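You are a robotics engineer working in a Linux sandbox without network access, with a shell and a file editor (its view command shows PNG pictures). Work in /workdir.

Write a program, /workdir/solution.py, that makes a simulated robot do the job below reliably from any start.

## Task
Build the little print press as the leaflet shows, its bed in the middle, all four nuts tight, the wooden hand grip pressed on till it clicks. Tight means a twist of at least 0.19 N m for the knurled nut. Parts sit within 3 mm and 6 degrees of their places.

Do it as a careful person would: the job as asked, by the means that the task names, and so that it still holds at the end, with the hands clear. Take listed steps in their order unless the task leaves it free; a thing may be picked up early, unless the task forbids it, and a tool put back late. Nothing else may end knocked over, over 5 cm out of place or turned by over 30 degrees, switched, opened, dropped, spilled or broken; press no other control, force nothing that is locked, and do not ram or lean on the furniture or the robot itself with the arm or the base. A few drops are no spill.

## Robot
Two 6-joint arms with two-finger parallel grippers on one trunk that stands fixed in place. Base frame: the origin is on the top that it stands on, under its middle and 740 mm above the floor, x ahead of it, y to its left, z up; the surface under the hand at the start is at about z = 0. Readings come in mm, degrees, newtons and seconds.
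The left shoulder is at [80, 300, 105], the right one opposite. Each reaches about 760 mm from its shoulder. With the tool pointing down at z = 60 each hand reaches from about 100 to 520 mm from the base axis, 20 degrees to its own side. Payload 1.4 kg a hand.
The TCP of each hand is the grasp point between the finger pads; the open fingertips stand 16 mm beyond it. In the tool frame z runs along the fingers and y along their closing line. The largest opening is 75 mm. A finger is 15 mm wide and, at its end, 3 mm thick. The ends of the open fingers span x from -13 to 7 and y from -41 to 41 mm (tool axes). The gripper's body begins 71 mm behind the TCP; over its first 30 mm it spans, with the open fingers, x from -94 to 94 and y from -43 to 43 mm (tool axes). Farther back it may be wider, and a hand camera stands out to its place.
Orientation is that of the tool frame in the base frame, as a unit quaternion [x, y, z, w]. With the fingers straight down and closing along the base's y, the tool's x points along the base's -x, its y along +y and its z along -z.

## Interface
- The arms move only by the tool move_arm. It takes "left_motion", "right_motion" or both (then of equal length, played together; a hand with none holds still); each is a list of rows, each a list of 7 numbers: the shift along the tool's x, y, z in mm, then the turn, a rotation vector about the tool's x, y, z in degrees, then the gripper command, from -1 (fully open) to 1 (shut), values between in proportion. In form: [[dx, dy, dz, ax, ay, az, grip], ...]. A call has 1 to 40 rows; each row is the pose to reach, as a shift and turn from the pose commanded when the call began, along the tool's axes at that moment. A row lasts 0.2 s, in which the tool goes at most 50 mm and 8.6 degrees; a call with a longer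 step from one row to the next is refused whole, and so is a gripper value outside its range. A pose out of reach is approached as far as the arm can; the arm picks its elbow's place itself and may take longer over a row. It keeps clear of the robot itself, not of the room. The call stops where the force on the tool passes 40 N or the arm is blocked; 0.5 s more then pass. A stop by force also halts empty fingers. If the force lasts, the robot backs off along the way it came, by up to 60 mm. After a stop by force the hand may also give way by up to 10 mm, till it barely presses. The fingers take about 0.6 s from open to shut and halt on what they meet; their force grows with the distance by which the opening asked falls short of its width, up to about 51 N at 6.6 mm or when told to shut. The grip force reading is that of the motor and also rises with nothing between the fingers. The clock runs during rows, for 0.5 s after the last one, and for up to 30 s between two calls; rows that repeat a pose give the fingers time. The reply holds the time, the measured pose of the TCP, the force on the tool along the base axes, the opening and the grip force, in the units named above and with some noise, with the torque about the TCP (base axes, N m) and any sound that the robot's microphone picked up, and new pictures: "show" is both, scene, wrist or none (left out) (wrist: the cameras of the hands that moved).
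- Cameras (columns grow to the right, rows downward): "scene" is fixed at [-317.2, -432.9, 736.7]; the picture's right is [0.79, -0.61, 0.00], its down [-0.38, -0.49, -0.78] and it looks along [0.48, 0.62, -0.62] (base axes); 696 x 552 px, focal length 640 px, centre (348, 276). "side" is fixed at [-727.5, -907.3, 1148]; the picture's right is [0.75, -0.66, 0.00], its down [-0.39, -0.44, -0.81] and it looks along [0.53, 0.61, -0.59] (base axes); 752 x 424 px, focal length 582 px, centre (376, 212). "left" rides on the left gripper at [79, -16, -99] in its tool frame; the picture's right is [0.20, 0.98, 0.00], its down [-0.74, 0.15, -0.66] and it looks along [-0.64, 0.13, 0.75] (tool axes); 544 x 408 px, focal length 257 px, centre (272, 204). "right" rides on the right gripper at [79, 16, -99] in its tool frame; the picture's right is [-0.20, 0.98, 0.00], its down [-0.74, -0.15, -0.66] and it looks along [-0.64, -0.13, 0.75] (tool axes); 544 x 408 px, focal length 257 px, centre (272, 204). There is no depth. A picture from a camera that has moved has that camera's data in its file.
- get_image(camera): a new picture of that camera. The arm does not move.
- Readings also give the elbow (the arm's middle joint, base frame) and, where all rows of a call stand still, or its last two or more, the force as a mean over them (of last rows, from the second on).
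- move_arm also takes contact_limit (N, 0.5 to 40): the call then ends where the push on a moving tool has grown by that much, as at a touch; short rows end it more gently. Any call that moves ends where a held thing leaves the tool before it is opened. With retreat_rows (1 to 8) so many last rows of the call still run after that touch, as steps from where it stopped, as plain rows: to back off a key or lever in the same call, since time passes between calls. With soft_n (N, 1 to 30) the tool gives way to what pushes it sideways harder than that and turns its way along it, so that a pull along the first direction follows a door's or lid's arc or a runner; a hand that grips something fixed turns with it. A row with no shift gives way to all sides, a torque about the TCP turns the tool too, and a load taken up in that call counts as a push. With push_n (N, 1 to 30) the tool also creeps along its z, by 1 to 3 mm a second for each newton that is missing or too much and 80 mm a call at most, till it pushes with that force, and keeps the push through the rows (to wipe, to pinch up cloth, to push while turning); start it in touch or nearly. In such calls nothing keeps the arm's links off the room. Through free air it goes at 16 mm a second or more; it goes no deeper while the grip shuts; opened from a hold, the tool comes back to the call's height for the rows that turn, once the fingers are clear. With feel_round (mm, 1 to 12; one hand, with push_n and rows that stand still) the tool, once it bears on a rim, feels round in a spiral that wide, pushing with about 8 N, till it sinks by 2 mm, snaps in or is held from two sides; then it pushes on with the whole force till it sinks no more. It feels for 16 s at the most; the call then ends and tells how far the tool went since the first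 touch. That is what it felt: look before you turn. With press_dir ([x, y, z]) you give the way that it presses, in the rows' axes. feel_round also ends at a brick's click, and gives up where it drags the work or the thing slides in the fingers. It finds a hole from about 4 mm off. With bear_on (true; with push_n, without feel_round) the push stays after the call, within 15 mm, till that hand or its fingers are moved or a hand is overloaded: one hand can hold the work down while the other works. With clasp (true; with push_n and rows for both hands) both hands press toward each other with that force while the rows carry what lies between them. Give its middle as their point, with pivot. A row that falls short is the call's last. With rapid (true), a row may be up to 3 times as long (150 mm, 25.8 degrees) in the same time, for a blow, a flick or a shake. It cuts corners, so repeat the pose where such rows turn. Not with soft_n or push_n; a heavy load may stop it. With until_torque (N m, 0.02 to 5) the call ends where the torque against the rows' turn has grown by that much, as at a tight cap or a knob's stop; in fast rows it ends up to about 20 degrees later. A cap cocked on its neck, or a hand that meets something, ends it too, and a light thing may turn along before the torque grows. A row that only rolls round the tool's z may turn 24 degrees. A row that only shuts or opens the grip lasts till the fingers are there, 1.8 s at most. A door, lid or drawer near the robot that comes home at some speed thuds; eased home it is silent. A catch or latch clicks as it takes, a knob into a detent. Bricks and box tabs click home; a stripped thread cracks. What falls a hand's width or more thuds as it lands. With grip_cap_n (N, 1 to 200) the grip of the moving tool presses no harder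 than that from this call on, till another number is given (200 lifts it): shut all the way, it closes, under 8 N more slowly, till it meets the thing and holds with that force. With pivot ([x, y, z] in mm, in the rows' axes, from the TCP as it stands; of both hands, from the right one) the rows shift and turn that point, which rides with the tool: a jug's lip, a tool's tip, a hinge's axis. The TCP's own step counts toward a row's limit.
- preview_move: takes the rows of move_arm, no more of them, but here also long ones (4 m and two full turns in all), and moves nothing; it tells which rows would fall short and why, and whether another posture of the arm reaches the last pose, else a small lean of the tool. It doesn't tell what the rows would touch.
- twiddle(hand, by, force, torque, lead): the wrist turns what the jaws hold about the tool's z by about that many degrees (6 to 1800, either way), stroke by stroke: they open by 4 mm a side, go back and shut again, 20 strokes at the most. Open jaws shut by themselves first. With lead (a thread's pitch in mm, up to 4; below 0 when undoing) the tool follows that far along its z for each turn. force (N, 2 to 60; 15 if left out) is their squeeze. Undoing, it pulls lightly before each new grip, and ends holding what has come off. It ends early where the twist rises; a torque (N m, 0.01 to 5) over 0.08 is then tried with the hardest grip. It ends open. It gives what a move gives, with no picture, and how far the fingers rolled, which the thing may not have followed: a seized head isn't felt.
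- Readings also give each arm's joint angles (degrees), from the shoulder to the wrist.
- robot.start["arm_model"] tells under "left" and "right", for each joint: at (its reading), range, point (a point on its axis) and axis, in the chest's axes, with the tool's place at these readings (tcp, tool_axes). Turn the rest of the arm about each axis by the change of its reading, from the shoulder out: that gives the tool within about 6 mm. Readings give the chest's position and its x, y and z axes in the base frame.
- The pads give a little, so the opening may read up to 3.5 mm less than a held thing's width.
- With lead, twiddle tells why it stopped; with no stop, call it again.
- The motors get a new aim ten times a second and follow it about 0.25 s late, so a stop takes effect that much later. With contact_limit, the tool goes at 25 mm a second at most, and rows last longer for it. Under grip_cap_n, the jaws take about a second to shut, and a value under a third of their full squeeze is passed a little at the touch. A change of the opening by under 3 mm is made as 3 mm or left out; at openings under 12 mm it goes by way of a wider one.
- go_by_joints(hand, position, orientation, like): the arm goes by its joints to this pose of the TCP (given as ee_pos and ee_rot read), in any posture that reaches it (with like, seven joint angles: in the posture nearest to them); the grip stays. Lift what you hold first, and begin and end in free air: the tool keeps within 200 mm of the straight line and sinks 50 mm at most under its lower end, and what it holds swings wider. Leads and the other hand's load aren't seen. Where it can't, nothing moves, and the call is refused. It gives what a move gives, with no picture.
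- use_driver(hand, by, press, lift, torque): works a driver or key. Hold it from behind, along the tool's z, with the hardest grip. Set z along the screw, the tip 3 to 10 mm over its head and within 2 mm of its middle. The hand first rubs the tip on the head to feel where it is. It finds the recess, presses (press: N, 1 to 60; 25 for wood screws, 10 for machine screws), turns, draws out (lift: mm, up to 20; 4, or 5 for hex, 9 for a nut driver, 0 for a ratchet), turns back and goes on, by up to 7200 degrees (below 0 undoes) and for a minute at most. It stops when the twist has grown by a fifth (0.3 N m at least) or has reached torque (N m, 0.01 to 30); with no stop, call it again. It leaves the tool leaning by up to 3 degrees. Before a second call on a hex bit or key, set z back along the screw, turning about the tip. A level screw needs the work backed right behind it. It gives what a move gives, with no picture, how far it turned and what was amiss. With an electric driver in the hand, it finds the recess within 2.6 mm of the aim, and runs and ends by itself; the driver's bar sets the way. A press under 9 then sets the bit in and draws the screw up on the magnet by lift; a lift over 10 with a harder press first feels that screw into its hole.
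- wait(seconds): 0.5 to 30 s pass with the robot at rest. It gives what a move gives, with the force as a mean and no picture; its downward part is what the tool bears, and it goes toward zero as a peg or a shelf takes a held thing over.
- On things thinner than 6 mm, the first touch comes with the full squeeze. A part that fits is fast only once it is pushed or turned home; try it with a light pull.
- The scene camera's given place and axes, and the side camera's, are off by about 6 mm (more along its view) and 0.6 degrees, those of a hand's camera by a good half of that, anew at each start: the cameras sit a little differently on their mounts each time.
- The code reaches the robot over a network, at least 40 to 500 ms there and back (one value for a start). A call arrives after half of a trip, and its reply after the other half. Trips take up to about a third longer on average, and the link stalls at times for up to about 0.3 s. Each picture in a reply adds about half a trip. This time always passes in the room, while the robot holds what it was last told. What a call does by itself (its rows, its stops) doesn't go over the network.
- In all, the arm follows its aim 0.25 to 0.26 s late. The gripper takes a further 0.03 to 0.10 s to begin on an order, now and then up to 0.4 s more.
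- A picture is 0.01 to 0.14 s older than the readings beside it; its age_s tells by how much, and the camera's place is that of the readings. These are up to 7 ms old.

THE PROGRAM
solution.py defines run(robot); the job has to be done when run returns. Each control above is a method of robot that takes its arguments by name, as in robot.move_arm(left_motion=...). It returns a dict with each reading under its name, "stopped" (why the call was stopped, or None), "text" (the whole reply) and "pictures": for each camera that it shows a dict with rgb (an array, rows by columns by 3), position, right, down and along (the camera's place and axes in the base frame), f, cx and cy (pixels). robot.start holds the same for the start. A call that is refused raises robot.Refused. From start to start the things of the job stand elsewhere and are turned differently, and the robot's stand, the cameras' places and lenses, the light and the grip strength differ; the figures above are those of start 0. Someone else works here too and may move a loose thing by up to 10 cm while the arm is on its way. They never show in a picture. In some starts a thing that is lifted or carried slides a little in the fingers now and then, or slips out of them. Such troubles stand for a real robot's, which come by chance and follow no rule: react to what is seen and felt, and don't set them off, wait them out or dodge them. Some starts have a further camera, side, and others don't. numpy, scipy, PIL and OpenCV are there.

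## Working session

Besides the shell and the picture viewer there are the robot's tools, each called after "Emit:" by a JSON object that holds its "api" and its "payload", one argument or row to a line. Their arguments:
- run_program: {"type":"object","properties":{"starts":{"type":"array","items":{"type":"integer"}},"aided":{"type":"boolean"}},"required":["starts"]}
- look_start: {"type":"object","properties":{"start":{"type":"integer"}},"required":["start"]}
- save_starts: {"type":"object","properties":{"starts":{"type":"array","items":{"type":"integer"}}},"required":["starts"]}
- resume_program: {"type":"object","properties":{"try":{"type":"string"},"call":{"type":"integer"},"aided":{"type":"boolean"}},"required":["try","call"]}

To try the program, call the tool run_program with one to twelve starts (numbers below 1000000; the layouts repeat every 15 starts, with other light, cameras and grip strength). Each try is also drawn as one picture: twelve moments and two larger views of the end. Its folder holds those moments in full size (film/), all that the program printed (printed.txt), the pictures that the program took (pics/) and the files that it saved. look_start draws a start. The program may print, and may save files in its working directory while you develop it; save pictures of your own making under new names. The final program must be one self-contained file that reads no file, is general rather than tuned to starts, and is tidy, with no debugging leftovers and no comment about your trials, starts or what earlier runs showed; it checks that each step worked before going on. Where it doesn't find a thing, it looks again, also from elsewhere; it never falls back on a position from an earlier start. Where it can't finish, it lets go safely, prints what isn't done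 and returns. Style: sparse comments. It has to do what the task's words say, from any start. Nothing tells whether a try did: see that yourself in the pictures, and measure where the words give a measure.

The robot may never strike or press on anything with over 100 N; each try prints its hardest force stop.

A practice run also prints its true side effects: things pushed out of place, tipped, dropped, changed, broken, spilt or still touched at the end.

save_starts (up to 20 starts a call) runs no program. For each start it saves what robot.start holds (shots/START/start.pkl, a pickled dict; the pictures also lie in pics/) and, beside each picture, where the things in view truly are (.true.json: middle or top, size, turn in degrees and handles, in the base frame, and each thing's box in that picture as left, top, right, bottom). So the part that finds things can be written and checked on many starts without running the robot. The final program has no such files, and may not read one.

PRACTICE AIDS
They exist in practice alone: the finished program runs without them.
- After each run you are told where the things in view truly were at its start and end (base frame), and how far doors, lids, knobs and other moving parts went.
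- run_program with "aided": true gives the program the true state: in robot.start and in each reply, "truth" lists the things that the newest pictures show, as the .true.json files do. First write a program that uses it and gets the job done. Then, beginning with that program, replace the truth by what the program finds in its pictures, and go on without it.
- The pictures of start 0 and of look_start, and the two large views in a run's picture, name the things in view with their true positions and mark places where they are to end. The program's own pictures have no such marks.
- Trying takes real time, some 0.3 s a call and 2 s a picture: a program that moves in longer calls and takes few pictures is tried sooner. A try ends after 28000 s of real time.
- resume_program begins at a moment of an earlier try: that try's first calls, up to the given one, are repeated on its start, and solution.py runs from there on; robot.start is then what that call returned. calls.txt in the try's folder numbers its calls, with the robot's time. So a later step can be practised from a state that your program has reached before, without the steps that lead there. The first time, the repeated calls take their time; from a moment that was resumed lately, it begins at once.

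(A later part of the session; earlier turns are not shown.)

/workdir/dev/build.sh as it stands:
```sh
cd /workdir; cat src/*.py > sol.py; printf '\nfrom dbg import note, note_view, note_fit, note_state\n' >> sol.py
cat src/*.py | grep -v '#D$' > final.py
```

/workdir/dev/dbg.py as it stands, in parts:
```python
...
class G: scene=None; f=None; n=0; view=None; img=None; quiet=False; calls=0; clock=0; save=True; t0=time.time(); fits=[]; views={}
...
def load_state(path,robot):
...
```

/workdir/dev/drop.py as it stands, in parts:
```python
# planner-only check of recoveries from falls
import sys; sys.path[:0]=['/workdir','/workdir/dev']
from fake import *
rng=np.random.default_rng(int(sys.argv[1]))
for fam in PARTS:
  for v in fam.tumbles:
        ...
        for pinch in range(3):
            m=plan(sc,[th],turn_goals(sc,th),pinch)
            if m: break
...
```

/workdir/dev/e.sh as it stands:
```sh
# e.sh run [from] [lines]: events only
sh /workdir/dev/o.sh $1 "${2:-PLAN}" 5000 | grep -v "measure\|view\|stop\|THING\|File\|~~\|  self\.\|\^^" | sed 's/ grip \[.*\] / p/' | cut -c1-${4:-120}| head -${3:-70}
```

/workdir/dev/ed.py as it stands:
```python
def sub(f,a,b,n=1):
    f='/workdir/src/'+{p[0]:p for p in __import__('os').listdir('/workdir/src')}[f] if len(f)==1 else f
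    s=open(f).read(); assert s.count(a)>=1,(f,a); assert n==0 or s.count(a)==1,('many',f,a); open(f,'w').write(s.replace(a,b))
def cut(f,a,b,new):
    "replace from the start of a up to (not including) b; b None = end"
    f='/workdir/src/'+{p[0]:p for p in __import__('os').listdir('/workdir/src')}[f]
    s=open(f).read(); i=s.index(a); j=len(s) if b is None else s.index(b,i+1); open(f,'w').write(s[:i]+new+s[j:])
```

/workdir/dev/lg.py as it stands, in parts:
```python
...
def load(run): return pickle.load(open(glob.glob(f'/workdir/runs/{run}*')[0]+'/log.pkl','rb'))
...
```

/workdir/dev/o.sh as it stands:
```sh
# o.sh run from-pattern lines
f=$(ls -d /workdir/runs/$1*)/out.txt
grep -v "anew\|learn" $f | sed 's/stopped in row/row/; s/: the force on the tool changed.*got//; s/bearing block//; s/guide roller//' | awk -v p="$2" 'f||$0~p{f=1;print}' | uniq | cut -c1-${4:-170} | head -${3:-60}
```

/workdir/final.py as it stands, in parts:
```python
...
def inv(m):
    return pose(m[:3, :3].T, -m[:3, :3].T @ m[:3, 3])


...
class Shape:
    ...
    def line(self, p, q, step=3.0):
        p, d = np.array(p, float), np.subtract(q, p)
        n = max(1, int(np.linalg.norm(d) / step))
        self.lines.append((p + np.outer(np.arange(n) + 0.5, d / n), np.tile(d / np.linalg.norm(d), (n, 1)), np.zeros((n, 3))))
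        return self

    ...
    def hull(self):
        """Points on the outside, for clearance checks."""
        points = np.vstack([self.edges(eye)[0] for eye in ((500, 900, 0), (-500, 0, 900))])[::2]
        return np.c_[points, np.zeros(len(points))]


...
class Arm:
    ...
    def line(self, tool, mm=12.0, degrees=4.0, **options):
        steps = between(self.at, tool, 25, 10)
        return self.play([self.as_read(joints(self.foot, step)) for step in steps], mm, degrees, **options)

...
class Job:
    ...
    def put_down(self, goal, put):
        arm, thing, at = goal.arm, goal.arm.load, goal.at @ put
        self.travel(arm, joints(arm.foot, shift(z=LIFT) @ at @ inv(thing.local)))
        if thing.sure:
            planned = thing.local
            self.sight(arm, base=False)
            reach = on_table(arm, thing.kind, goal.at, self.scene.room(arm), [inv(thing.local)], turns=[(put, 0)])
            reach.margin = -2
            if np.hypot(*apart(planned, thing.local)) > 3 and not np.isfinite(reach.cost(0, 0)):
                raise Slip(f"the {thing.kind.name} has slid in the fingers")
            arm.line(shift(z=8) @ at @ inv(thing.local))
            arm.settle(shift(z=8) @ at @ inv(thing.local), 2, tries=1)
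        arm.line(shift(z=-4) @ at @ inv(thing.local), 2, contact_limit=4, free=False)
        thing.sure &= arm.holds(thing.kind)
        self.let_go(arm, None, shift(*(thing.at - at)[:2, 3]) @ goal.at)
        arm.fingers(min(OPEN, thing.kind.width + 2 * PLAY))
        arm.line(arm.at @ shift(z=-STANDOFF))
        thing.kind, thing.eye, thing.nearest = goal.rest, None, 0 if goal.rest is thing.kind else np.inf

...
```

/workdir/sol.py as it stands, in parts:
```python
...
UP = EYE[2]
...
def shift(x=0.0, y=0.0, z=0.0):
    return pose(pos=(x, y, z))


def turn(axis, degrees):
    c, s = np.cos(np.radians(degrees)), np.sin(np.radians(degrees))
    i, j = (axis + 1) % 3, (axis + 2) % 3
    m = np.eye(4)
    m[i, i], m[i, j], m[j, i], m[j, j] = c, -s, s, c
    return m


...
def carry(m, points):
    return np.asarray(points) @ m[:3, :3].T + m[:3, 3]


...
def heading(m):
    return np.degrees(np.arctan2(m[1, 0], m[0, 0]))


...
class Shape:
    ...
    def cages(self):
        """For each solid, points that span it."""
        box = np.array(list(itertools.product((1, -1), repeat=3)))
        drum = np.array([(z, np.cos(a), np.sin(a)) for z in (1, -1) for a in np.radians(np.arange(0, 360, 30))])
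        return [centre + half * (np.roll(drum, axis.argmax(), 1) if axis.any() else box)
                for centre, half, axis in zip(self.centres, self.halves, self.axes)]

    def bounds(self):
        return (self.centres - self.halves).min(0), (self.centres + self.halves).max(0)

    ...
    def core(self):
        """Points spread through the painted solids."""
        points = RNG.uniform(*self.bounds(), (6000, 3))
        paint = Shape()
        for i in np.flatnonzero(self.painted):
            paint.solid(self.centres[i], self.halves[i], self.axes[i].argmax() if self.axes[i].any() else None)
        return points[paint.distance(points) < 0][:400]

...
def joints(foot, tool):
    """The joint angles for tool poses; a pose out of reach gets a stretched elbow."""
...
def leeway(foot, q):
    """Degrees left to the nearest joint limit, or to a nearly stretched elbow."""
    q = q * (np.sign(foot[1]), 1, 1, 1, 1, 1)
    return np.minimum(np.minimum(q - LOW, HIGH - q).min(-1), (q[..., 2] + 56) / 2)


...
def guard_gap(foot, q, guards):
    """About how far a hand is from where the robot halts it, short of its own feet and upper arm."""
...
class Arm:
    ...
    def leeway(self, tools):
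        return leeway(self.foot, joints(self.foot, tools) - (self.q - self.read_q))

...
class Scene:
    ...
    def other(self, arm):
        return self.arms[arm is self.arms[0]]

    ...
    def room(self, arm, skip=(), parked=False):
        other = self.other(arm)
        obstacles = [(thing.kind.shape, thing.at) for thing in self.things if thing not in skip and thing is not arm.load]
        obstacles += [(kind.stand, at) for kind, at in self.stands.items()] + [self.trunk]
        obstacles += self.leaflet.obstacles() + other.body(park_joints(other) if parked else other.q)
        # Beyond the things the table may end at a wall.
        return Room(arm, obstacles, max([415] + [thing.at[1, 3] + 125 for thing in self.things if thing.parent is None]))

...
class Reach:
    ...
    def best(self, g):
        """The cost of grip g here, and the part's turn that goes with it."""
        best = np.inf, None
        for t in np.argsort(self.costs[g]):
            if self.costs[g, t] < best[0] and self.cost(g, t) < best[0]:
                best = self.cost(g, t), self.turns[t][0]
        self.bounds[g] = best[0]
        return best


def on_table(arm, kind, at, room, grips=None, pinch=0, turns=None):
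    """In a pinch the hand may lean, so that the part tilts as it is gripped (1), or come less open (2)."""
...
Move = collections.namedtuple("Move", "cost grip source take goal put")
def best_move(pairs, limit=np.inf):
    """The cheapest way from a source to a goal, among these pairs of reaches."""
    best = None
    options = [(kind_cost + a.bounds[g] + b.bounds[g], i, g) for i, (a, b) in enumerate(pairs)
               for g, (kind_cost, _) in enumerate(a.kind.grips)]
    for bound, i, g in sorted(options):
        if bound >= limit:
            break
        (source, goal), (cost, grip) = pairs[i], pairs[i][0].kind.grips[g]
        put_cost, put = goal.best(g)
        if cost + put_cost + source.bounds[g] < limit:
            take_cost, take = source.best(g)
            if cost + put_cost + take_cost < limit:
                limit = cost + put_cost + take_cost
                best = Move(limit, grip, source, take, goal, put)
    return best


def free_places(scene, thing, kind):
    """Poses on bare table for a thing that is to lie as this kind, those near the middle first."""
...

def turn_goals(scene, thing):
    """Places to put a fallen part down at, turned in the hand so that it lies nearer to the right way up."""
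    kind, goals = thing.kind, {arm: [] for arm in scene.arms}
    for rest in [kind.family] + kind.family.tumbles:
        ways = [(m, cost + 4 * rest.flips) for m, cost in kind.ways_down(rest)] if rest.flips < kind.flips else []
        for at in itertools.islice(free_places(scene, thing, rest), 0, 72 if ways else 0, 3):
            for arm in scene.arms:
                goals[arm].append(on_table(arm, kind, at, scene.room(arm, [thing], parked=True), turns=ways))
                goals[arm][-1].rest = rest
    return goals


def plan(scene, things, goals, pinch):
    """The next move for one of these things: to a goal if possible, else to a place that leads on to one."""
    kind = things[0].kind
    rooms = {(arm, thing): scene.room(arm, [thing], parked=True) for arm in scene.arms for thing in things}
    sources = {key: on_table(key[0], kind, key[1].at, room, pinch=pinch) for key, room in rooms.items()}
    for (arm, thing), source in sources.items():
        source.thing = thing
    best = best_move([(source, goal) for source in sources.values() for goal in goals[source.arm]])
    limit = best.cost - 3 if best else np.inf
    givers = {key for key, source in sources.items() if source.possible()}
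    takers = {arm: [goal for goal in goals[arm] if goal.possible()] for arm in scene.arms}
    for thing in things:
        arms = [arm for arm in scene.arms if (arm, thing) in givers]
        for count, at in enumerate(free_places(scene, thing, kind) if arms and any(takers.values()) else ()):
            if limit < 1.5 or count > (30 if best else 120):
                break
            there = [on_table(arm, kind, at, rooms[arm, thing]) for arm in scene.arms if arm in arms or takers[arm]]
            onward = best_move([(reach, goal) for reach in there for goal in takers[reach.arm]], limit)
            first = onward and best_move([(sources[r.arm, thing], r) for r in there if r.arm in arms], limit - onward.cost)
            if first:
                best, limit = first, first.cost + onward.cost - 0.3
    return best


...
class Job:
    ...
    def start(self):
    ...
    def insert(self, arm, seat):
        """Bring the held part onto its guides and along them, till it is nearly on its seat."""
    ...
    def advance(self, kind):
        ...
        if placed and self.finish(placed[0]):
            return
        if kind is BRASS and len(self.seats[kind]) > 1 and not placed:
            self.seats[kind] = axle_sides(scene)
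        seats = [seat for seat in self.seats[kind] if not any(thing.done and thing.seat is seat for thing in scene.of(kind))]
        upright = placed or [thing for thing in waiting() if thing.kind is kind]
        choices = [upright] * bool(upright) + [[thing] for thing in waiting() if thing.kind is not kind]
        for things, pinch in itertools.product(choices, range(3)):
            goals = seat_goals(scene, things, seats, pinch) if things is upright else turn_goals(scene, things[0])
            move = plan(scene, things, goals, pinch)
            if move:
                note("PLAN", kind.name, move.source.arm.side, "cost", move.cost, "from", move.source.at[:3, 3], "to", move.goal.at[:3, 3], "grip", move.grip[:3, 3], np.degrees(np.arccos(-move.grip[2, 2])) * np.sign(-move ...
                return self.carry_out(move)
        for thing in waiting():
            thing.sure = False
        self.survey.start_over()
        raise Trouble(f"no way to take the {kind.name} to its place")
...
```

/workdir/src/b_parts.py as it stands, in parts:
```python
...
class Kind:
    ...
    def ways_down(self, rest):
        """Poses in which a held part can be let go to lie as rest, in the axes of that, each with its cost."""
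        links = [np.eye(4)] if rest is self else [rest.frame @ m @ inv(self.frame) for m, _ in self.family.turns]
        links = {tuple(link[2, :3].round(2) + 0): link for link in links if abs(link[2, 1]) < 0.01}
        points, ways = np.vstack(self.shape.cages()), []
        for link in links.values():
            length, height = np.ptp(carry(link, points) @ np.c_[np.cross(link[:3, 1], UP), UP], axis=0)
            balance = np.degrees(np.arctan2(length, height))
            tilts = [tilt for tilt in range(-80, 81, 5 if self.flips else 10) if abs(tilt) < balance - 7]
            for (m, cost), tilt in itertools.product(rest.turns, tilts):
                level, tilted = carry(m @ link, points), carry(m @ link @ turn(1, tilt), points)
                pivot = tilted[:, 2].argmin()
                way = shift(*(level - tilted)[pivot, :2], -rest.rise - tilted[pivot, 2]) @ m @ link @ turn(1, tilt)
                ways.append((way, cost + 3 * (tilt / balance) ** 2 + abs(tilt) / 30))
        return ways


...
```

```bash
cd /workdir; cat > /tmp/e2.py <<'E'
import sys; sys.path.insert(0,'/workdir/dev')
from ed import *
cut('b','        points, ways = np.vstack','        return ways','''        points, ways = np.vstack(self.shape.cages()), []
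        for link, tilt in itertools.product(links.values(), range(-80, 81, 5 if self.flips else 10)):
            level, tilted = carry(link, points), carry(link @ turn(1, tilt), points)
            pivot = tilted[:, 2].argmin()
            lever = carry(link, self.core.mean(0)) - level[pivot]
            balance = np.degrees(np.arctan2(abs(lever @ np.cross(link[:3, 1], UP)), lever[2])) + 1e-3
            if abs(tilt) < max(balance - 7, 1):
                way = shift(*(level - tilted)[pivot, :2], -rest.rise - tilted[pivot, 2]) @ link @ turn(1, tilt)
                ways += [(m @ way, cost + 3 * (tilt / balance) ** 2 + abs(tilt) / 12) for m, cost in rest.turns]
''')
cut('g','        put_cost, put = goal.best(g)','    return best','''        for reach in sorted((goal, source), key=lambda reach: len(reach.turns)):
            if cost + source.bounds[g] + goal.bounds[g] < limit:
                reach.best(g)
        if cost + source.bounds[g] + goal.bounds[g] < limit:
            limit = cost + source.bounds[g] + goal.bounds[g]
            best = Move(limit, grip, source, source.best(g)[1], goal, goal.best(g)[1])
''')
cut('g','def turn_goals','def plan(','''def turn_goals(scene, thing, kind, count=16):
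    """Places to put a fallen part down at, turned in the hand so that it lies nearer to the right way up."""
    rooms, goals = {arm: scene.room(arm, [thing], parked=True) for arm in scene.arms}, {arm: [] for arm in scene.arms}
    rest = next(other for other in [kind.family] + kind.family.tumbles if other.flips == kind.flips - 1)
    ways, onward = kind.ways_down(rest), turn_goals(scene, thing, rest, 4) if rest.flips else None
    for at in itertools.islice(free_places(scene, thing, rest), 0, 3 * count, 3):
        move = onward and best_move([(on_table(arm, rest, at, rooms[arm]), goal) for arm in rooms for goal in onward[arm]], 8)
        extra = 0 if onward is None else move.cost if move else 8
        for arm in rooms:
            goals[arm].append(on_table(arm, kind, at, rooms[arm], turns=[(m, cost + extra) for m, cost in ways]))
            goals[arm][-1].rest = rest
    return goals


''')
sub('g','''    limit = best.cost - 3 if best else np.inf
''','''    if best and kind.flips:
        return best
    limit = best.cost - 3 if best else np.inf
''')
sub('h','turn_goals(scene, things[0])','turn_goals(scene, things[0], things[0].kind)')
sub('g','''        move = onward and best_move([(on_table(arm, rest, at, rooms[arm]), goal) for arm in rooms for goal in onward[arm]], 8)
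''','''        there = [on_table(arm, rest, at, rooms[arm]) for arm in rooms] if onward else []
        move = best_move([(reach, goal) for reach in there for goal in onward[reach.arm]], 8)
''')
E
python /tmp/e2.py && sh dev/build.sh; sed -i 's/turn_goals(sc,th)/turn_goals(sc,th,th.kind)/' dev/drop.py; export OMP_NUM_THREADS=1; (timeout 400 python dev/drop.py 1 1 > /tmp/a1 2>&1 & timeout 400 python dev/drop.py 2 1 > /tmp/a2 2>&1; wait); cat /tmp/a1 /tmp/a2
```

```text
short 0 L 7 [133.  32.] 17s l f2>1 8.7 p-30>60 t0 | l f1>0 3.9 p5>60 t35
short 1 L 7 [91. 91.] 3s l f1>0 1.2 p35>-45 t10
short 2 L 5 [211. 340.] 42s l f2>2 1.3 p-10>-10 t0 | l f2>1 3.3 p-20>65 t5 | r f1>0 1.5 p55>-30 t5
bed 0 L 6 [250. 132.] 2s l f1>0 13.7 p-10>90 t10
lino  0 L 13 [232. 193.] 9s NONE
tall  0 L 2 [233. 318.] 7s l f2>1 5.0 p-40>50 t0 | l f1>0 0.6 p45>-45 t0
tall  1 L 13 [319. 441.] 2s l f1>0 4.0 p5>60 t35
tall  2 L 3 [301. 193.] 12s l f2>1 5.2 p45>-40 t5 | r f1>0 1.1 p40>-45 t5
yoke 0 L 9 [ 177. -114.] 66s r f2>2 2.4 p10>10 t0 | r f2>1 3.9 p-25>65 t0 | r f1>0 1.4 p-40>45 t5
yoke 1 L 1 [221.  32.] 4s r f1>0 3.7 p-30>50 t10
nut 0 L 1 [ -67. -292.] 29s r f2>1 4.4 p-35>45 t10 | l f1>0 1.2 p45>-40 t5
nut 1 L 6 [ 275. -306.] 14s r f1>0 6.6 p-15>45 t30
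hand  0 L 14 [ 268. -641.] 2s r f1>0 2.8 p45>-40 t5
hand  1 L 10 [ 170. -427.] 2s r f1>0 3.6 p-40>45 t5
short 0 L 12 [136. 159.] 19s r f2>1 5.4 p45>-45 t0 | r f1>0 0.9 p50>-40 t0
short 1 L 3 [234. -22.] 2s l f1>0 0.9 p50>-40 t0
short 2 L 8 [403.  64.] 9s l f2>1 4.9 p40>-50 t0 | r f1>0 1.5 p35>-45 t10
bed 0 L 7 [279. 128.] 2s r f1>0 9.7 p-35>80 t25
lino  0 L 11 [308. 228.] 10s NONE
tall  0 L 7 [58. 95.] 13s l f2>1 3.8 p-40>50 t0 | l f1>0 0.9 p55>-35 t0
tall  1 L 6 [265. 132.] 2s l f1>0 0.6 p45>-45 t0
tall  2 L 14 [225. -99.] 4s l f2>1 2.7 p50>-40 t0 | r f1>0 0.9 p55>-35 t0
yoke 0 L 11 [142. 181.] 120s l f2>2 2.6 p5>5 t0 | l f2>1 7.0 p-40>50 t0!r0!r1 | r f1>0 3.7 p-15>55 t20
yoke 1 L 7 [260. 481.] 1s l f1>0 3.6 p5>60 t35
nut 0 L 14 [ 277. -170.] 39s r f2>1 4.1 p45>-40 t5 | l f1>0 1.2 p45>-40 t5
nut 1 L 11 [  87. -128.] 12s l f1>0 6.2 p10>-25 t35
hand  0 L 12 [ 146. -266.] 30s r f1>1 4.3 p-20>-20 t0 | r* f1>0 5.4 p45>-35 t10
hand  1 L 14 [ 132. -532.] 1s r f1>0 1.4 p-40>50 t0
```

```bash
cd /workdir; cat > /tmp/e3.py <<'E'
import sys; sys.path.insert(0,'/workdir/dev')
from ed import *
sub('b','''            if abs(tilt) < max(balance - 7, 1):
                way = shift(*(level - tilted)[pivot, :2], -rest.rise - tilted[pivot, 2]) @ link @ turn(1, tilt)
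                ways += [(m @ way, cost + 3 * (tilt / balance) ** 2 + abs(tilt) / 12) for m, cost in rest.turns]
''','''            # A plate can only be turned past its edge if it is let go a little above the table.
            for height in (0, 12, 24) if abs(tilt) > 55 else (0,):
                if abs(tilt) < max(balance - 10, 1):
                    way = shift(*(level - tilted)[pivot, :2], height - rest.rise - tilted[pivot, 2]) @ link @ turn(1, tilt)
                    ways += [(m @ way, cost + 3 * (tilt / balance) ** 2 + abs(tilt) / 10 + height / 12) for m, cost in rest.turns]
''')
sub('h','''        arm.line(shift(z=-4) @ at @ inv(thing.local), 2, contact_limit=4, free=False)
''','''        aloft = carry(at, thing.kind.hull[:, :3])[:, 2].min() > 8
        arm.line(shift(z=0 if aloft else -4) @ at @ inv(thing.local), 2, contact_limit=4, free=False)
''')
E
python /tmp/e3.py && sh dev/build.sh; sed -i 's/^for fam in PARTS:/for fam in [PARTS[int(i)] for i in sys.argv[3:]] or PARTS:/' dev/drop.py; export OMP_NUM_THREADS=1; (timeout 400 python dev/drop.py 1 4 4 > /tmp/a1 2>&1 & timeout 400 python dev/drop.py 2 3 4 3 > /tmp/a2 2>&1; wait); cat /tmp/a1 /tmp/a2; python dev/lint.py final.py | grep undef
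```

```text
lino  0 L 7 [389. -84.] 1s l f1>0 16.1 p45>-70 t25
lino  0 L 7 [402.   5.] 13s l** f1>0 17.8 p45>-70 t25
lino  0 L 8 [279. 100.] 1s l f1>0 16.8 p45>-70 t25
lino  0 L 12 [451. 235.] 22s NONE
lino  0 L 12 [443. 205.] 9s l* f1>0 15.8 p45>-70 t25
lino  0 L 3 [210.  45.] 21s r f1>1 3.4 p10>10 t0 | l* f1>0 16.4 p45>-70 t25
lino  0 L 8 [227.  91.] 18s l f1>1 3.4 p10>10 t0 | l f1>0 16.9 p45>-70 t25
bed 0 L 7 [279. 128.] 3s r f1>0 10.8 p-35>80 t25
bed 0 L 11 [380. 442.] 29s l f1>0 12.0 p-20>90 t20!r1
bed 0 L 7 [242. 109.] 2s l f1>0 11.2 p-30>85 t25
```

Emit:
{"api": "run_program", "payload": {
  "starts": [49,46,50,59]
}}

```text
start 49: the program ran to its end; ended at 1844 s after 1230 calls; force stops 0; side effects: none; picture: runs/029_start49/film.png
truly, at the start (base frame, mm): press base middle [300.0, 113.0, 55.0], turned -89.0 degrees; short bearing block middle [166.0, 216.0, 11.0], turned 22.0 degrees; short bearing block middle [406.0, 293.0, 11.0], turned 176.0 degrees; tall bearing block middle [82.0, 515.0, 19.0], turned 112.0 degrees; tall bearing block middle [205.0, 463.0, 19.0], turned 173.0 degrees; yoke middle [186.0, 361.0, 10.0], turned 66.0 degrees; yoke middle [445.0, 436.0, 10.0], turned -173.0 degrees; plain steel roller middle [225.0, -65.0, 22.0], turned 90.0 degrees; brass drive roller middle [285.0, -75.0, 22.0], turned 90.0 degrees; white guide roller middle [326.0, -79.0, 11.0], turned -50.0 degrees; white guide roller middle [366.0, -59.0, 11.0], turned 4.0 degrees; press bed middle [376.0, 458.0, 17.0], turned 1.0 degrees; lino block middle [243.0, 261.0, 4.0], turned 99.0 degrees; knurled nut middle [157.0, 81.0, 8.0], turned -75.0 degrees; knurled nut middle [500.0, -274.0, 8.0], turned -81.0 degrees; knurled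 nut middle [72.0, -50.0, 8.0], turned 65.0 degrees
truly, at the end (base frame, mm): press base middle [300.0, 113.0, 55.0], turned -89.0 degrees; short bearing block middle [301.0, 61.0, 25.0], turned -89.0 degrees; short bearing block middle [299.0, 164.0, 25.0], turned 91.0 degrees; tall bearing block middle [301.0, 60.0, 55.0], turned 91.0 degrees; tall bearing block middle [299.0, 166.0, 55.0], turned 91.0 degrees; yoke middle [301.0, 61.0, 85.0], turned 91.0 degrees; yoke middle [299.0, 165.0, 85.0], turned 90.0 degrees; plain steel roller middle [300.0, 112.0, 31.0], turned 119.0 degrees; brass drive roller middle [300.0, 104.0, 70.0], turned 105.0 degrees; white guide roller middle [365.0, 114.0, 38.0], turned -179.0 degrees; white guide roller middle [235.0, 111.0, 38.0], turned 1.0 degrees; press bed middle [301.0, 113.0, 48.0], turned -89.0 degrees; lino block middle [300.0, 114.0, 53.0], turned 91.0 degrees; knurled nut middle [328.0, 165.0, 102.0], turned 127.0 degrees; knurled nut middle [329.0, 61.0, 102.0], turned 0.0 degrees; knurled nut middle [272.0, 165.0, 102.0], turned 106.0 degrees
Trouble: the white guide roller has slid in the fingers.
Trouble: the yoke has slipped.
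Trouble: the fingers missed the nut.
The press is built.

start 46: the program ran to its end; ended at 680 s after 443 calls; force stops 0; side effects: none; picture: runs/029_start46/film.png
truly, at the start (base frame, mm): press base middle [199.0, -79.0, 55.0], turned -83.0 degrees; short bearing block middle [357.0, -84.0, 11.0], turned 68.0 degrees; short bearing block middle [280.0, 62.0, 11.0], turned -63.0 degrees; tall bearing block middle [-32.0, 271.0, 19.0], turned -145.0 degrees; tall bearing block middle [390.0, 223.0, 19.0], turned -30.0 degrees; yoke middle [161.0, 64.0, 10.0], turned -41.0 degrees; yoke middle [241.0, 437.0, 10.0], turned -58.0 degrees; plain steel roller middle [175.0, -265.0, 22.0], turned 90.0 degrees; brass drive roller middle [235.0, -275.0, 22.0], turned 90.0 degrees; white guide roller middle [274.0, -252.0, 11.0], turned -171.0 degrees; white guide roller middle [315.0, -249.0, 11.0], turned 167.0 degrees; press bed middle [315.0, 268.0, 17.0], turned -3.0 degrees; lino block middle [342.0, 134.0, 4.0], turned 63.0 degrees; knurled nut middle [367.0, -532.0, 8.0], turned -56.0 degrees; knurled nut middle [36.0, -423.0, 8.0], turned -10.0 degrees; knurled nut middle [433.0, -429.0, 8.0], turned -107.0 degrees
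truly, at the end (base frame, mm): press base middle [199.0, -79.0, 55.0], turned -83.0 degrees; short bearing block middle [193.0, -27.0, 25.0], turned 97.0 degrees; short bearing block middle [205.0, -132.0, 25.0], turned -83.0 degrees; tall bearing block middle [-32.0, 271.0, 19.0], turned -145.0 degrees; tall bearing block middle [193.0, -27.0, 55.0], turned -83.0 degrees; yoke middle [161.0, 64.0, 10.0], turned -41.0 degrees; yoke middle [241.0, 437.0, 10.0], turned -58.0 degrees; plain steel roller middle [199.0, -80.0, 31.0], turned -86.0 degrees; brass drive roller middle [235.0, -275.0, 22.0], turned 90.0 degrees; white guide roller middle [134.0, -86.0, 38.0], turned -174.0 degrees; white guide roller middle [263.0, -71.0, 38.0], turned 8.0 degrees; press bed middle [200.0, -80.0, 48.0], turned -83.0 degrees; lino block middle [199.0, -80.0, 55.0], turned 97.0 degrees; knurled nut middle [367.0, -532.0, 8.0], turned -56.0 degrees; knurled nut middle [36.0, -423.0, 8.0], turned -10.0 degrees; knurled nut middle [433.0, -429.0, 8.0], turned -107.0 degrees
Trouble: no way to take the tall bearing block to its place.
Trouble: no way to take the tall bearing block to its place.
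Trouble: no way to take the tall bearing block to its place.
Trouble: no way to take the tall bearing block to its place.
Trouble: no way to take the tall bearing block to its place.
Trouble: no way to take the tall bearing block to its place.
Trouble: no way to take the tall bearing block to its place.
Trouble: no way to take the tall bearing block to its place.
Trouble: no way to take the tall bearing block to its place.
Trouble: no way to take the tall bearing block to its place.
Trouble: no way to take the tall bearing block to its place.
Not done: tall bearing block, brass roller, yoke, nut, hand grip

start 50: the program ran to its end; ended at 1784 s after 1092 calls; force stops 0; side effects: none; picture: runs/029_start50/film.png
truly, at the start (base frame, mm): press base middle [295.0, 100.0, 55.0], turned -90.0 degrees; short bearing block middle [385.0, -18.0, 11.0], turned 68.0 degrees; short bearing block middle [95.0, 426.0, 11.0], turned -103.0 degrees; tall bearing block middle [228.0, 282.0, 19.0], turned -84.0 degrees; tall bearing block middle [239.0, 397.0, 19.0], turned 98.0 degrees; yoke middle [275.0, 235.0, 10.0], turned -96.0 degrees; yoke middle [166.0, 526.0, 10.0], turned 59.0 degrees; plain steel roller middle [225.0, -115.0, 22.0], turned 90.0 degrees; brass drive roller middle [285.0, -125.0, 22.0], turned 90.0 degrees; white guide roller middle [323.0, -110.0, 11.0], turned 96.0 degrees; white guide roller middle [363.0, -112.0, 11.0], turned -175.0 degrees; press bed middle [370.0, 410.0, 17.0], turned 0.0 degrees; lino block middle [359.0, 262.0, 4.0], turned 176.0 degrees; knurled nut middle [321.0, -261.0, 8.0], turned 162.0 degrees; knurled nut middle [474.0, -99.0, 8.0], turned -21.0 degrees; knurled nut middle [179.0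, -348.0, 8.0], turned -96.0 degrees
truly, at the end (base frame, mm): press base middle [295.0, 100.0, 55.0], turned -90.0 degrees; short bearing block middle [295.0, 153.0, 25.0], turned 90.0 degrees; short bearing block middle [295.0, 49.0, 25.0], turned -90.0 degrees; tall bearing block middle [295.0, 47.0, 55.0], turned -90.0 degrees; tall bearing block middle [295.0, 152.0, 55.0], turned 90.0 degrees; yoke middle [295.0, 152.0, 85.0], turned -90.0 degrees; yoke middle [295.0, 47.0, 85.0], turned -90.0 degrees; plain steel roller middle [294.0, 101.0, 31.0], turned 139.0 degrees; brass drive roller middle [295.0, 92.0, 70.0], turned 112.0 degrees; white guide roller middle [360.0, 99.0, 38.0], turned 180.0 degrees; white guide roller middle [230.0, 101.0, 38.0], turned 0.0 degrees; press bed middle [293.0, 101.0, 48.0], turned -90.0 degrees; lino block middle [294.0, 100.0, 53.0], turned -90.0 degrees; knurled nut middle [267.0, 48.0, 102.0], turned -157.0 degrees; knurled nut middle [267.0, 152.0, 102.0], turned 20.0 degrees; knurled nut middle [323.0, 152.0, 102.0], turned 102.0 degrees
Trouble: the arm's own body is in the way to the short bearing block.
The press is built.

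start 59: the program ran to its end; ended at 1818 s after 1121 calls; force stops 0; side effects: none; picture: runs/029_start59/film.png
truly, at the start (base frame, mm): press base middle [358.0, -203.0, 55.0], turned 171.0 degrees; short bearing block middle [180.0, -258.0, 11.0], turned 77.0 degrees; short bearing block middle [133.0, 3.0, 11.0], turned -4.0 degrees; tall bearing block middle [263.0, 78.0, 19.0], turned 36.0 degrees; tall bearing block middle [66.0, 94.0, 19.0], turned -50.0 degrees; yoke middle [420.0, -47.0, 10.0], turned 0.0 degrees; yoke middle [204.0, 11.0, 10.0], turned -173.0 degrees; plain steel roller middle [225.0, -415.0, 22.0], turned 90.0 degrees; brass drive roller middle [285.0, -425.0, 22.0], turned 90.0 degrees; white guide roller middle [323.0, -400.0, 11.0], turned -69.0 degrees; white guide roller middle [366.0, -435.0, 11.0], turned -25.0 degrees; press bed middle [371.0, 116.0, 17.0], turned 6.0 degrees; lino block middle [111.0, -178.0, 4.0], turned 48.0 degrees; knurled nut middle [369.0, -550.0, 8.0], turned 107.0 degrees; knurled nut middle [81.0, -599.0, 8.0], turned 105.0 degrees; knurled nut middle [313.0, -665.0, 8.0], turned -143.0 degrees
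truly, at the end (base frame, mm): press base middle [358.0, -203.0, 55.0], turned 171.0 degrees; short bearing block middle [409.0, -212.0, 25.0], turned 171.0 degrees; short bearing block middle [306.0, -195.0, 25.0], turned -10.0 degrees; tall bearing block middle [306.0, -195.0, 55.0], turned -9.0 degrees; tall bearing block middle [409.0, -212.0, 55.0], turned -10.0 degrees; yoke middle [409.0, -213.0, 85.0], turned -10.0 degrees; yoke middle [306.0, -195.0, 85.0], turned 171.0 degrees; plain steel roller middle [358.0, -203.0, 31.0], turned -141.0 degrees; brass drive roller middle [349.0, -202.0, 70.0], turned -65.0 degrees; white guide roller middle [347.0, -268.0, 38.0], turned 81.0 degrees; white guide roller middle [369.0, -140.0, 39.0], turned -99.0 degrees; press bed middle [358.0, -203.0, 48.0], turned -10.0 degrees; lino block middle [358.0, -203.0, 53.0], turned -10.0 degrees; knurled nut middle [302.0, -223.0, 102.0], turned 108.0 degrees; knurled nut middle [413.0, -184.0, 102.0], turned 81.0 degrees; knurled nut middle [311.0, -167.0, 102.0], turned -137.0 degrees
The press is built.
```

```bash
cd /workdir; sh dev/e.sh 029_start46 "PLAN lino" 14 170; sh dev/o.sh 029_start46 "PLAN lino" 70 150 | grep "lino\|bed" | tail -8; ls runs/029_start46/states | sort -n | tail -3; grep "found tall\|measure tall" runs/029_start46/out.txt | tail -5
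```

```text
[332 502] PLAN lino block left cost 5.49 from [344.34 134.05  -0.  ] to [202.94 -79.67  49.43] p30.00 True 0 0
[344 519] GRIP lino block gap 34.60 off [-0.48 -0.09  0.84]
[355 535] peck lino block miss 0.48 dist 0.60 aim -1.50 [-0.2  0.7  0.6]
[358 537] down lino block 0.97 [0.9  0.13 2.35] [ 0.2 -1.6  2.7]
[363 543] inspect lino block True [ 0.5  -0.22  0.39] [0.53 0.37 1.66]
[363 543] PLAN tall  left cost 1.70 from [394.64 222.9    0.  ] to [196.65 -27.89  35.93] p22.00 True 0 0
[374 556] GRIP tall  gap 15.70 off [0.17 0.12 1.04]
[387 570] peck tall  miss 0.45 dist 65.45 aim 66.00 [-0.5 -0.1 -0.7]
[391 576] down tall  0.43 [1.24 0.73 0.92] [ 0.3 -0.1  0.8]
[396 584] inspect tall  True [-0.42 -0.4   0.3 ] [0.43 0.57 0.32]
[401 598] found tall  [-27.23 272.12   0.04] 125.18 
[401 598] found yoke [166.62  65.81   0.  ] 50.27 
[401 598] TROUBLE no way to take the tall  to its place
[405 605] TROUBLE no way to take the tall  to its place
[353 532]    measure lino block q 0.96 c 0.55 s 0.73 [206.6 -78.4  56.4] yaw 7.1 far 135
[355 535] peck lino block miss 0.48 dist 0.60 aim -1.50 [-0.2  0.7  0.6]
[358 537]    measure bed q 0.98 c 0.97 s 0.40 [203.7 -80.   44.5] yaw -173.2 far 138
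[358 537]    measure lino block q 0.94 c 0.41 s 0.45 [203.  -80.2  50.2] yaw 6.8 far 134
[358 537] down lino block 0.97 [0.9  0.13 2.35] [ 0.2 -1.6  2.7]
[363 543]    measure bed q 0.94 c 0.99 s 0.42 [203.7 -80.1  44.7] yaw -173.4 far 191
[363 543]    measure lino block q 1.00 c 0.97 s 0.65 [203.2 -79.9  49.9] yaw -173.0 far 187
[363 543] inspect lino block True [ 0.5  -0.22  0.39] [0.53 0.37 1.66]
429.pkl
433.pkl
437.pkl
[425 638]    measure tall bearing block q 0.92 c 0.98 s 0.93 [-27.  272.3   0.7] yaw 125.1 far 306
[429 646]    measure tall bearing block q 0.92 c 0.98 s 0.92 [-26.7 272.8   0.7] yaw 124.8 far 307
[433 653]    measure tall bearing block q 0.91 c 0.98 s 0.92 [-26.6 272.5   0.6] yaw 124.9 far 307
[437 661]    measure tall bearing block q 0.87 c 0.98 s 0.93 [-26.3 272.3   0.3] yaw 125.0 far 306
[441 669]    measure tall bearing block q 0.86 c 0.98 s 0.93 [-26.3 272.3   0.4] yaw 125.0 far 306
```

```bash
cd /workdir; for r in 029_start49 029_start50 029_start59; do echo == $r; sh dev/e.sh $r "view 1 " 900 170 | grep -B2 -A3 "TROUBLE\|no way\|SOUND.*thud" | grep -v "found\| S " | cut -c1-170; done | head -70
```

```text
== 029_start49
[158 263] peck white  miss 0.43 dist 11.95 aim 9.50 [ 0.3 -0.8  2.6]
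[163 267] down white  12.05 [ 1.75  0.87 19.95] [-1.5 -0.5  6.7]
[164 271] TROUBLE the white  has slid in the fingers
[173 283] PLAN white  left cost 1.67 from [158.65  -0.14   5.6 ] to [244.76 120.57  37.81] p15.00 True 0 0
[186 305] GRIP white  gap 10.60 off [ 0.55 -1.49  0.06]
[199 322] peck white  miss 0.57 dist 9.74 aim 9.50 [ 0.1 -0.4  0.1]
--
[485 727] PLAN yoke left cost 2.13 from [453.67 444.17  -0.01] to [309.88 170.41  73.86] p22.00 True 0 0
[496 743] GRIP yoke gap 15.10 off [-0.54 -0.09  0.11]
[499 749] SOUND ['heard: thud']
[499 749] no way left False [-15.89   5.76   5.44  63.26  13.51 -39.51] [-27.41  -3.25  11.84  62.17   9.98 -26.77]
[499 749] TROUBLE the yoke has slipped
[506 760] PLAN yoke left cost 2.06 from [389.57 240.88  -0.  ] to [309.88 170.37  73.93] p8.00 True 0 0
--
[541 810] PLAN nut left cost 0.11 from [169.86  85.57   0.  ] to [282.06 169.73  94.15] p8.00 True 0 0
[553 824] GRIP nut gap 0.00 off [ 0.02 -0.44  0.57]
[555 828] TROUBLE the fingers missed the nut
[555 828] PLAN nut left cost 0.11 from [169.86  84.99   0.  ] to [282.05 169.74  94.14] p15.00 True 0 0
[559 835] PLAN nut right cost 0.11 from [ 385.89 -229.22    0.  ] to [284.06  65.76  94.25] p15.00 True 0 0
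[571 855] GRIP nut gap 24.70 off [-0.13  0.11  0.42]
== 029_start50
[104 198] inspect short  True [ 0.04 -0.34 -0.06] [0.04 0.42 0.07]
[104 198] PLAN short  left cost 4.72 from [102.9  427.59   0.05] to [301.1   44.09  14.09] p15.00 True 0 0
[110 208] TROUBLE the arm's own body is in the way to the short 
[110 208] PLAN short  left cost 3.08 from [100.36 427.07   0.01] to [160. 120.   0.] p-10.00 False 0 0
[122 225] GRIP short  gap 15.00 off [ 0.29 -0.73  0.22]
[132 243] PLAN short  left cost 1.97 from [159.96 118.9    0.  ] to [301.03  44.01  14.1 ] p15.00 True 0 0
== 029_start59
```

```bash
cd /workdir; grep -h "down lino\|inspect lino\|down bed\|inspect bed" runs/02[569]*/out.txt | cut -c1-100; cat > /tmp/t.py <<'E'
import sys; sys.path[:0]=['/workdir','/workdir/dev']
import dbg,pickle; from sol import *
dbg.G.quiet=True
class R: start=pickle.load(open('/workdir/shots/1/start.pkl','rb'))
job=dbg.load_state('/workdir/runs/029_start46/states/437.pkl',R); sc=job.scene
th=[t for t in sc.of(TALL) if not t.done][0]; arm=sc.arms[0]; room=sc.room(arm,[th],parked=True); print(th.at[:3,3],heading(th.at),room.offset)
for pinch in (1,2):
    r=on_table(arm,TALL,th.at,room,pinch=pinch); out=[]
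    for g,(c,grip) in enumerate(TALL.grips):
        for t,(m,_) in enumerate(r.turns):
            tool=th.at@m@grip; path=np.array([b@tool@a for b,a in r.moves]); lw=arm.leeway(path)
            if lw.min()>-4:
                qs=joints(arm.foot,path); gs=[guard_gap(arm.foot,q-room.offset,h.guards) for q,h in zip(qs,r.hands)]
                out.append((min(lw.min()-1.4,min(gs)),lw.round(),np.round(gs),qs[0].round(),qs[3].round(),grip[:3,3].round(),t))
    for o in sorted(out,key=lambda o:-o[0])[:6]: print(pinch,*o[1:])
E
python /tmp/t.py
```

```text
[222 399] down bed 0.46 [1.23 0.4  0.47] [-2.   0.7  3.1]
[227 407] inspect bed True [-1.31  0.28  0.53] [1.31 0.34 0.6 ]
[275 498] down lino block 1.70 [0.14 0.63 2.09] [ 0.6 -0.2  1.1]
[280 505] inspect lino block True [-0.14 -0.43 -0.39] [0.14 0.52 0.4 ]
[288 479] down bed 0.66 [0.5  0.72 1.02] [-0.1 -0.1  1.1]
[293 485] inspect bed True [-0.53  0.38  0.62] [0.53 0.54 0.77]
[318 524] down lino block 2.35 [0.76 0.89 2.72] [0.1 0.  1.6]
[439 647] down lino block 1.89 [0.66 0.73 2.25] [-1.   0.5 -0.5]
[480 700] down lino block 0.41 [0.08 0.31 0.65] [-0.3 -0.1  2.5]
[485 707] inspect lino block True [ 0.09 -0.13 -0.26] [0.09 0.22 0.42]
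[264 512] down bed 0.49 [0.98 0.21 0.62] [ 0.  -0.2  0.1]
[269 520] inspect bed True [1.1  0.12 0.84] [1.1  0.13 0.98]
[291 558] down lino block 1.78 [0.63 0.18 1.92] [-1.4  0.5 -0.4]
[296 564] inspect lino block True [ 0.44 -0.2  -0.84] [0.44 0.21 0.92]
[263 464] down bed 1.18 [1.59 0.83 1.57] [-0.8 -1.9  4.5]
[268 472] inspect bed True [-0.99 -0.61  0.61] [0.99 0.62 0.66]
[300 515] down lino block -0.03 [0.07 0.46 0.27] [ 0.2 -1.7  0.7]
[305 522] inspect lino block True [ 0.56 -0.37 -0.23] [0.56 0.46 0.33]
[327 494] down bed 1.13 [1.51 0.27 1.5 ] [-1.7 -0.1  3.7]
[332 502] inspect bed True [-0.77  0.5   0.54] [0.77 0.56 0.59]
[358 537] down lino block 0.97 [0.9  0.13 2.35] [ 0.2 -1.6  2.7]
[363 543] inspect lino block True [ 0.5  -0.22  0.39] [0.53 0.37 1.66]
[310 484] down bed 1.10 [0.58 0.47 1.27] [-0.1 -0.4  2.4]
[315 492] inspect bed True [ 0.12 -0.58  1.24] [0.12 0.6  1.61]
[343 526] down lino block -0.13 [0.21 0.64 0.74] [0.1 0.5 0.4]
[348 533] inspect lino block True [ 0.57 -0.5  -0.36] [0.57 0.54 0.43]
[291 490] down bed 1.79 [3.06 0.43 2.45] [-1.4  0.3  4. ]
[303 503] down bed 1.27 [1.52 0.59 1.66] [-1.9  0.2  7.4]
[308 512] inspect bed True [-1.12  0.39  0.59] [1.12 0.7  0.6 ]
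[332 550] down lino block -0.43 [0.09 0.46 0.59] [-0.3  0.3  0.6]
[337 557] inspect lino block True [-0.2   0.22 -0.98] [0.2  0.25 1.1 ]
[267 440] down bed 1.56 [1.92 0.5  2.09] [-1.8 -0.1  1.4]
[272 448] inspect bed True [-0.89  0.61  0.58] [0.89 0.65 0.65]
[297 490] down lino block -0.60 [0.01 0.42 0.61] [ 0.2 -0.3  2.3]
[302 497] inspect lino block True [ 0.03  0.16 -1.22] [0.03 0.25 1.22]
[-26.23 272.43   0.01] 125.03097040589783 [ 0.31 -0.42  0.26 -0.45 -0.69  2.19]
1 [2. 3. 4. 1. 2. 2.] [ 4.  9. 16.  6.  4.  2.] [-171.  -15.   53.   71.   -9.   65.] [-168.  -14.   36.   86.   -8.   68.] [-0.  0. 32.] 4
1 [5. 6. 7. 1. 5. 5.] [ 6. 11. 18.  7.  6.  8.] [-168.  -17.   52.   70.  -15.   68.] [-162.  -16.   36.   86.  -13.   74.] [15.  0. 33.] 4
1 [4. 5. 6. 1. 4. 4.] [ 2.  7. 14.  4.  1. -0.] [-168.  -16.   53.   71.   -8.   68.] [-165.  -15.   37.   87.   -7.   71.] [-8.  0. 32.] 4
1 [8. 9. 7. 1. 8. 7.] [ 3.  8. 15.  5.  3.  4.] [-165.  -18.   53.   71.  -14.   70.] [-159.  -16.   37.   87.  -13.   76.] [ 7.  0. 33.] 4
1 [7. 8. 6. 0. 7. 6.] [ 0.  6. 13.  2. -0. -1.] [-166.  -17.   54.   72.   -7.   70.] [-163.  -16.   37.   87.   -6.   73.] [-16.   0.  32.] 4
1 [10. 12.  6.  0. 10.  6.] [ 1.  6. 13.  3.  1.  1.] [-162.  -18.   53.   72.  -14.   73.] [-157.  -17.   37.   87.  -12.   79.] [-1.  0. 33.] 4
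2 [-0.  1.  3.  1. -0. -0.] [ 0.  5. 13. 20.  1.  2.] [148.  17.  45.  71.  16.  17.] [144.  18.  29.  87.  14.  14.] [23.  0. 31.] 0
2 [-0.  1.  3. -1. -0. -0.] [ 0.  5. 13. 20.  1.  2.] [148.  15.  44.  73.  16.  17.] [144.  17.  28.  88.  14.  14.] [23.  0. 37.] 0
2 [-1.  0.  2. -1. -1. -1.] [-3.  2. 10. 18. -1.  1.] [149.  13.  46.  73.  17.  18.] [145.  15.  29.  89.  14.  14.] [15.  0. 42.] 0
2 [-1.  0.  2. -0. -1. -1.] [-3.  2.  9. 17. -2.  0.] [149.  14.  46.  72.  17.  18.] [145.  15.  30.  88.  14.  14.] [15.  0. 37.] 0
2 [-1.  0.  2.  1. -1. -1.] [-3.  2.  9. 17. -2. -1.] [149.  15.  46.  70.  17.  18.] [145.  16.  31.  86.  14.  14.] [15.  0. 31.] 0
2 [-0.  1.  3. -2. -0. -0.] [ 0.  5. 13. 20.  1.  3.] [148.  15.  44.  74.  16.  17.] [144.  16.  27.  89.  14.  14.] [23.  0. 42.] 0
```

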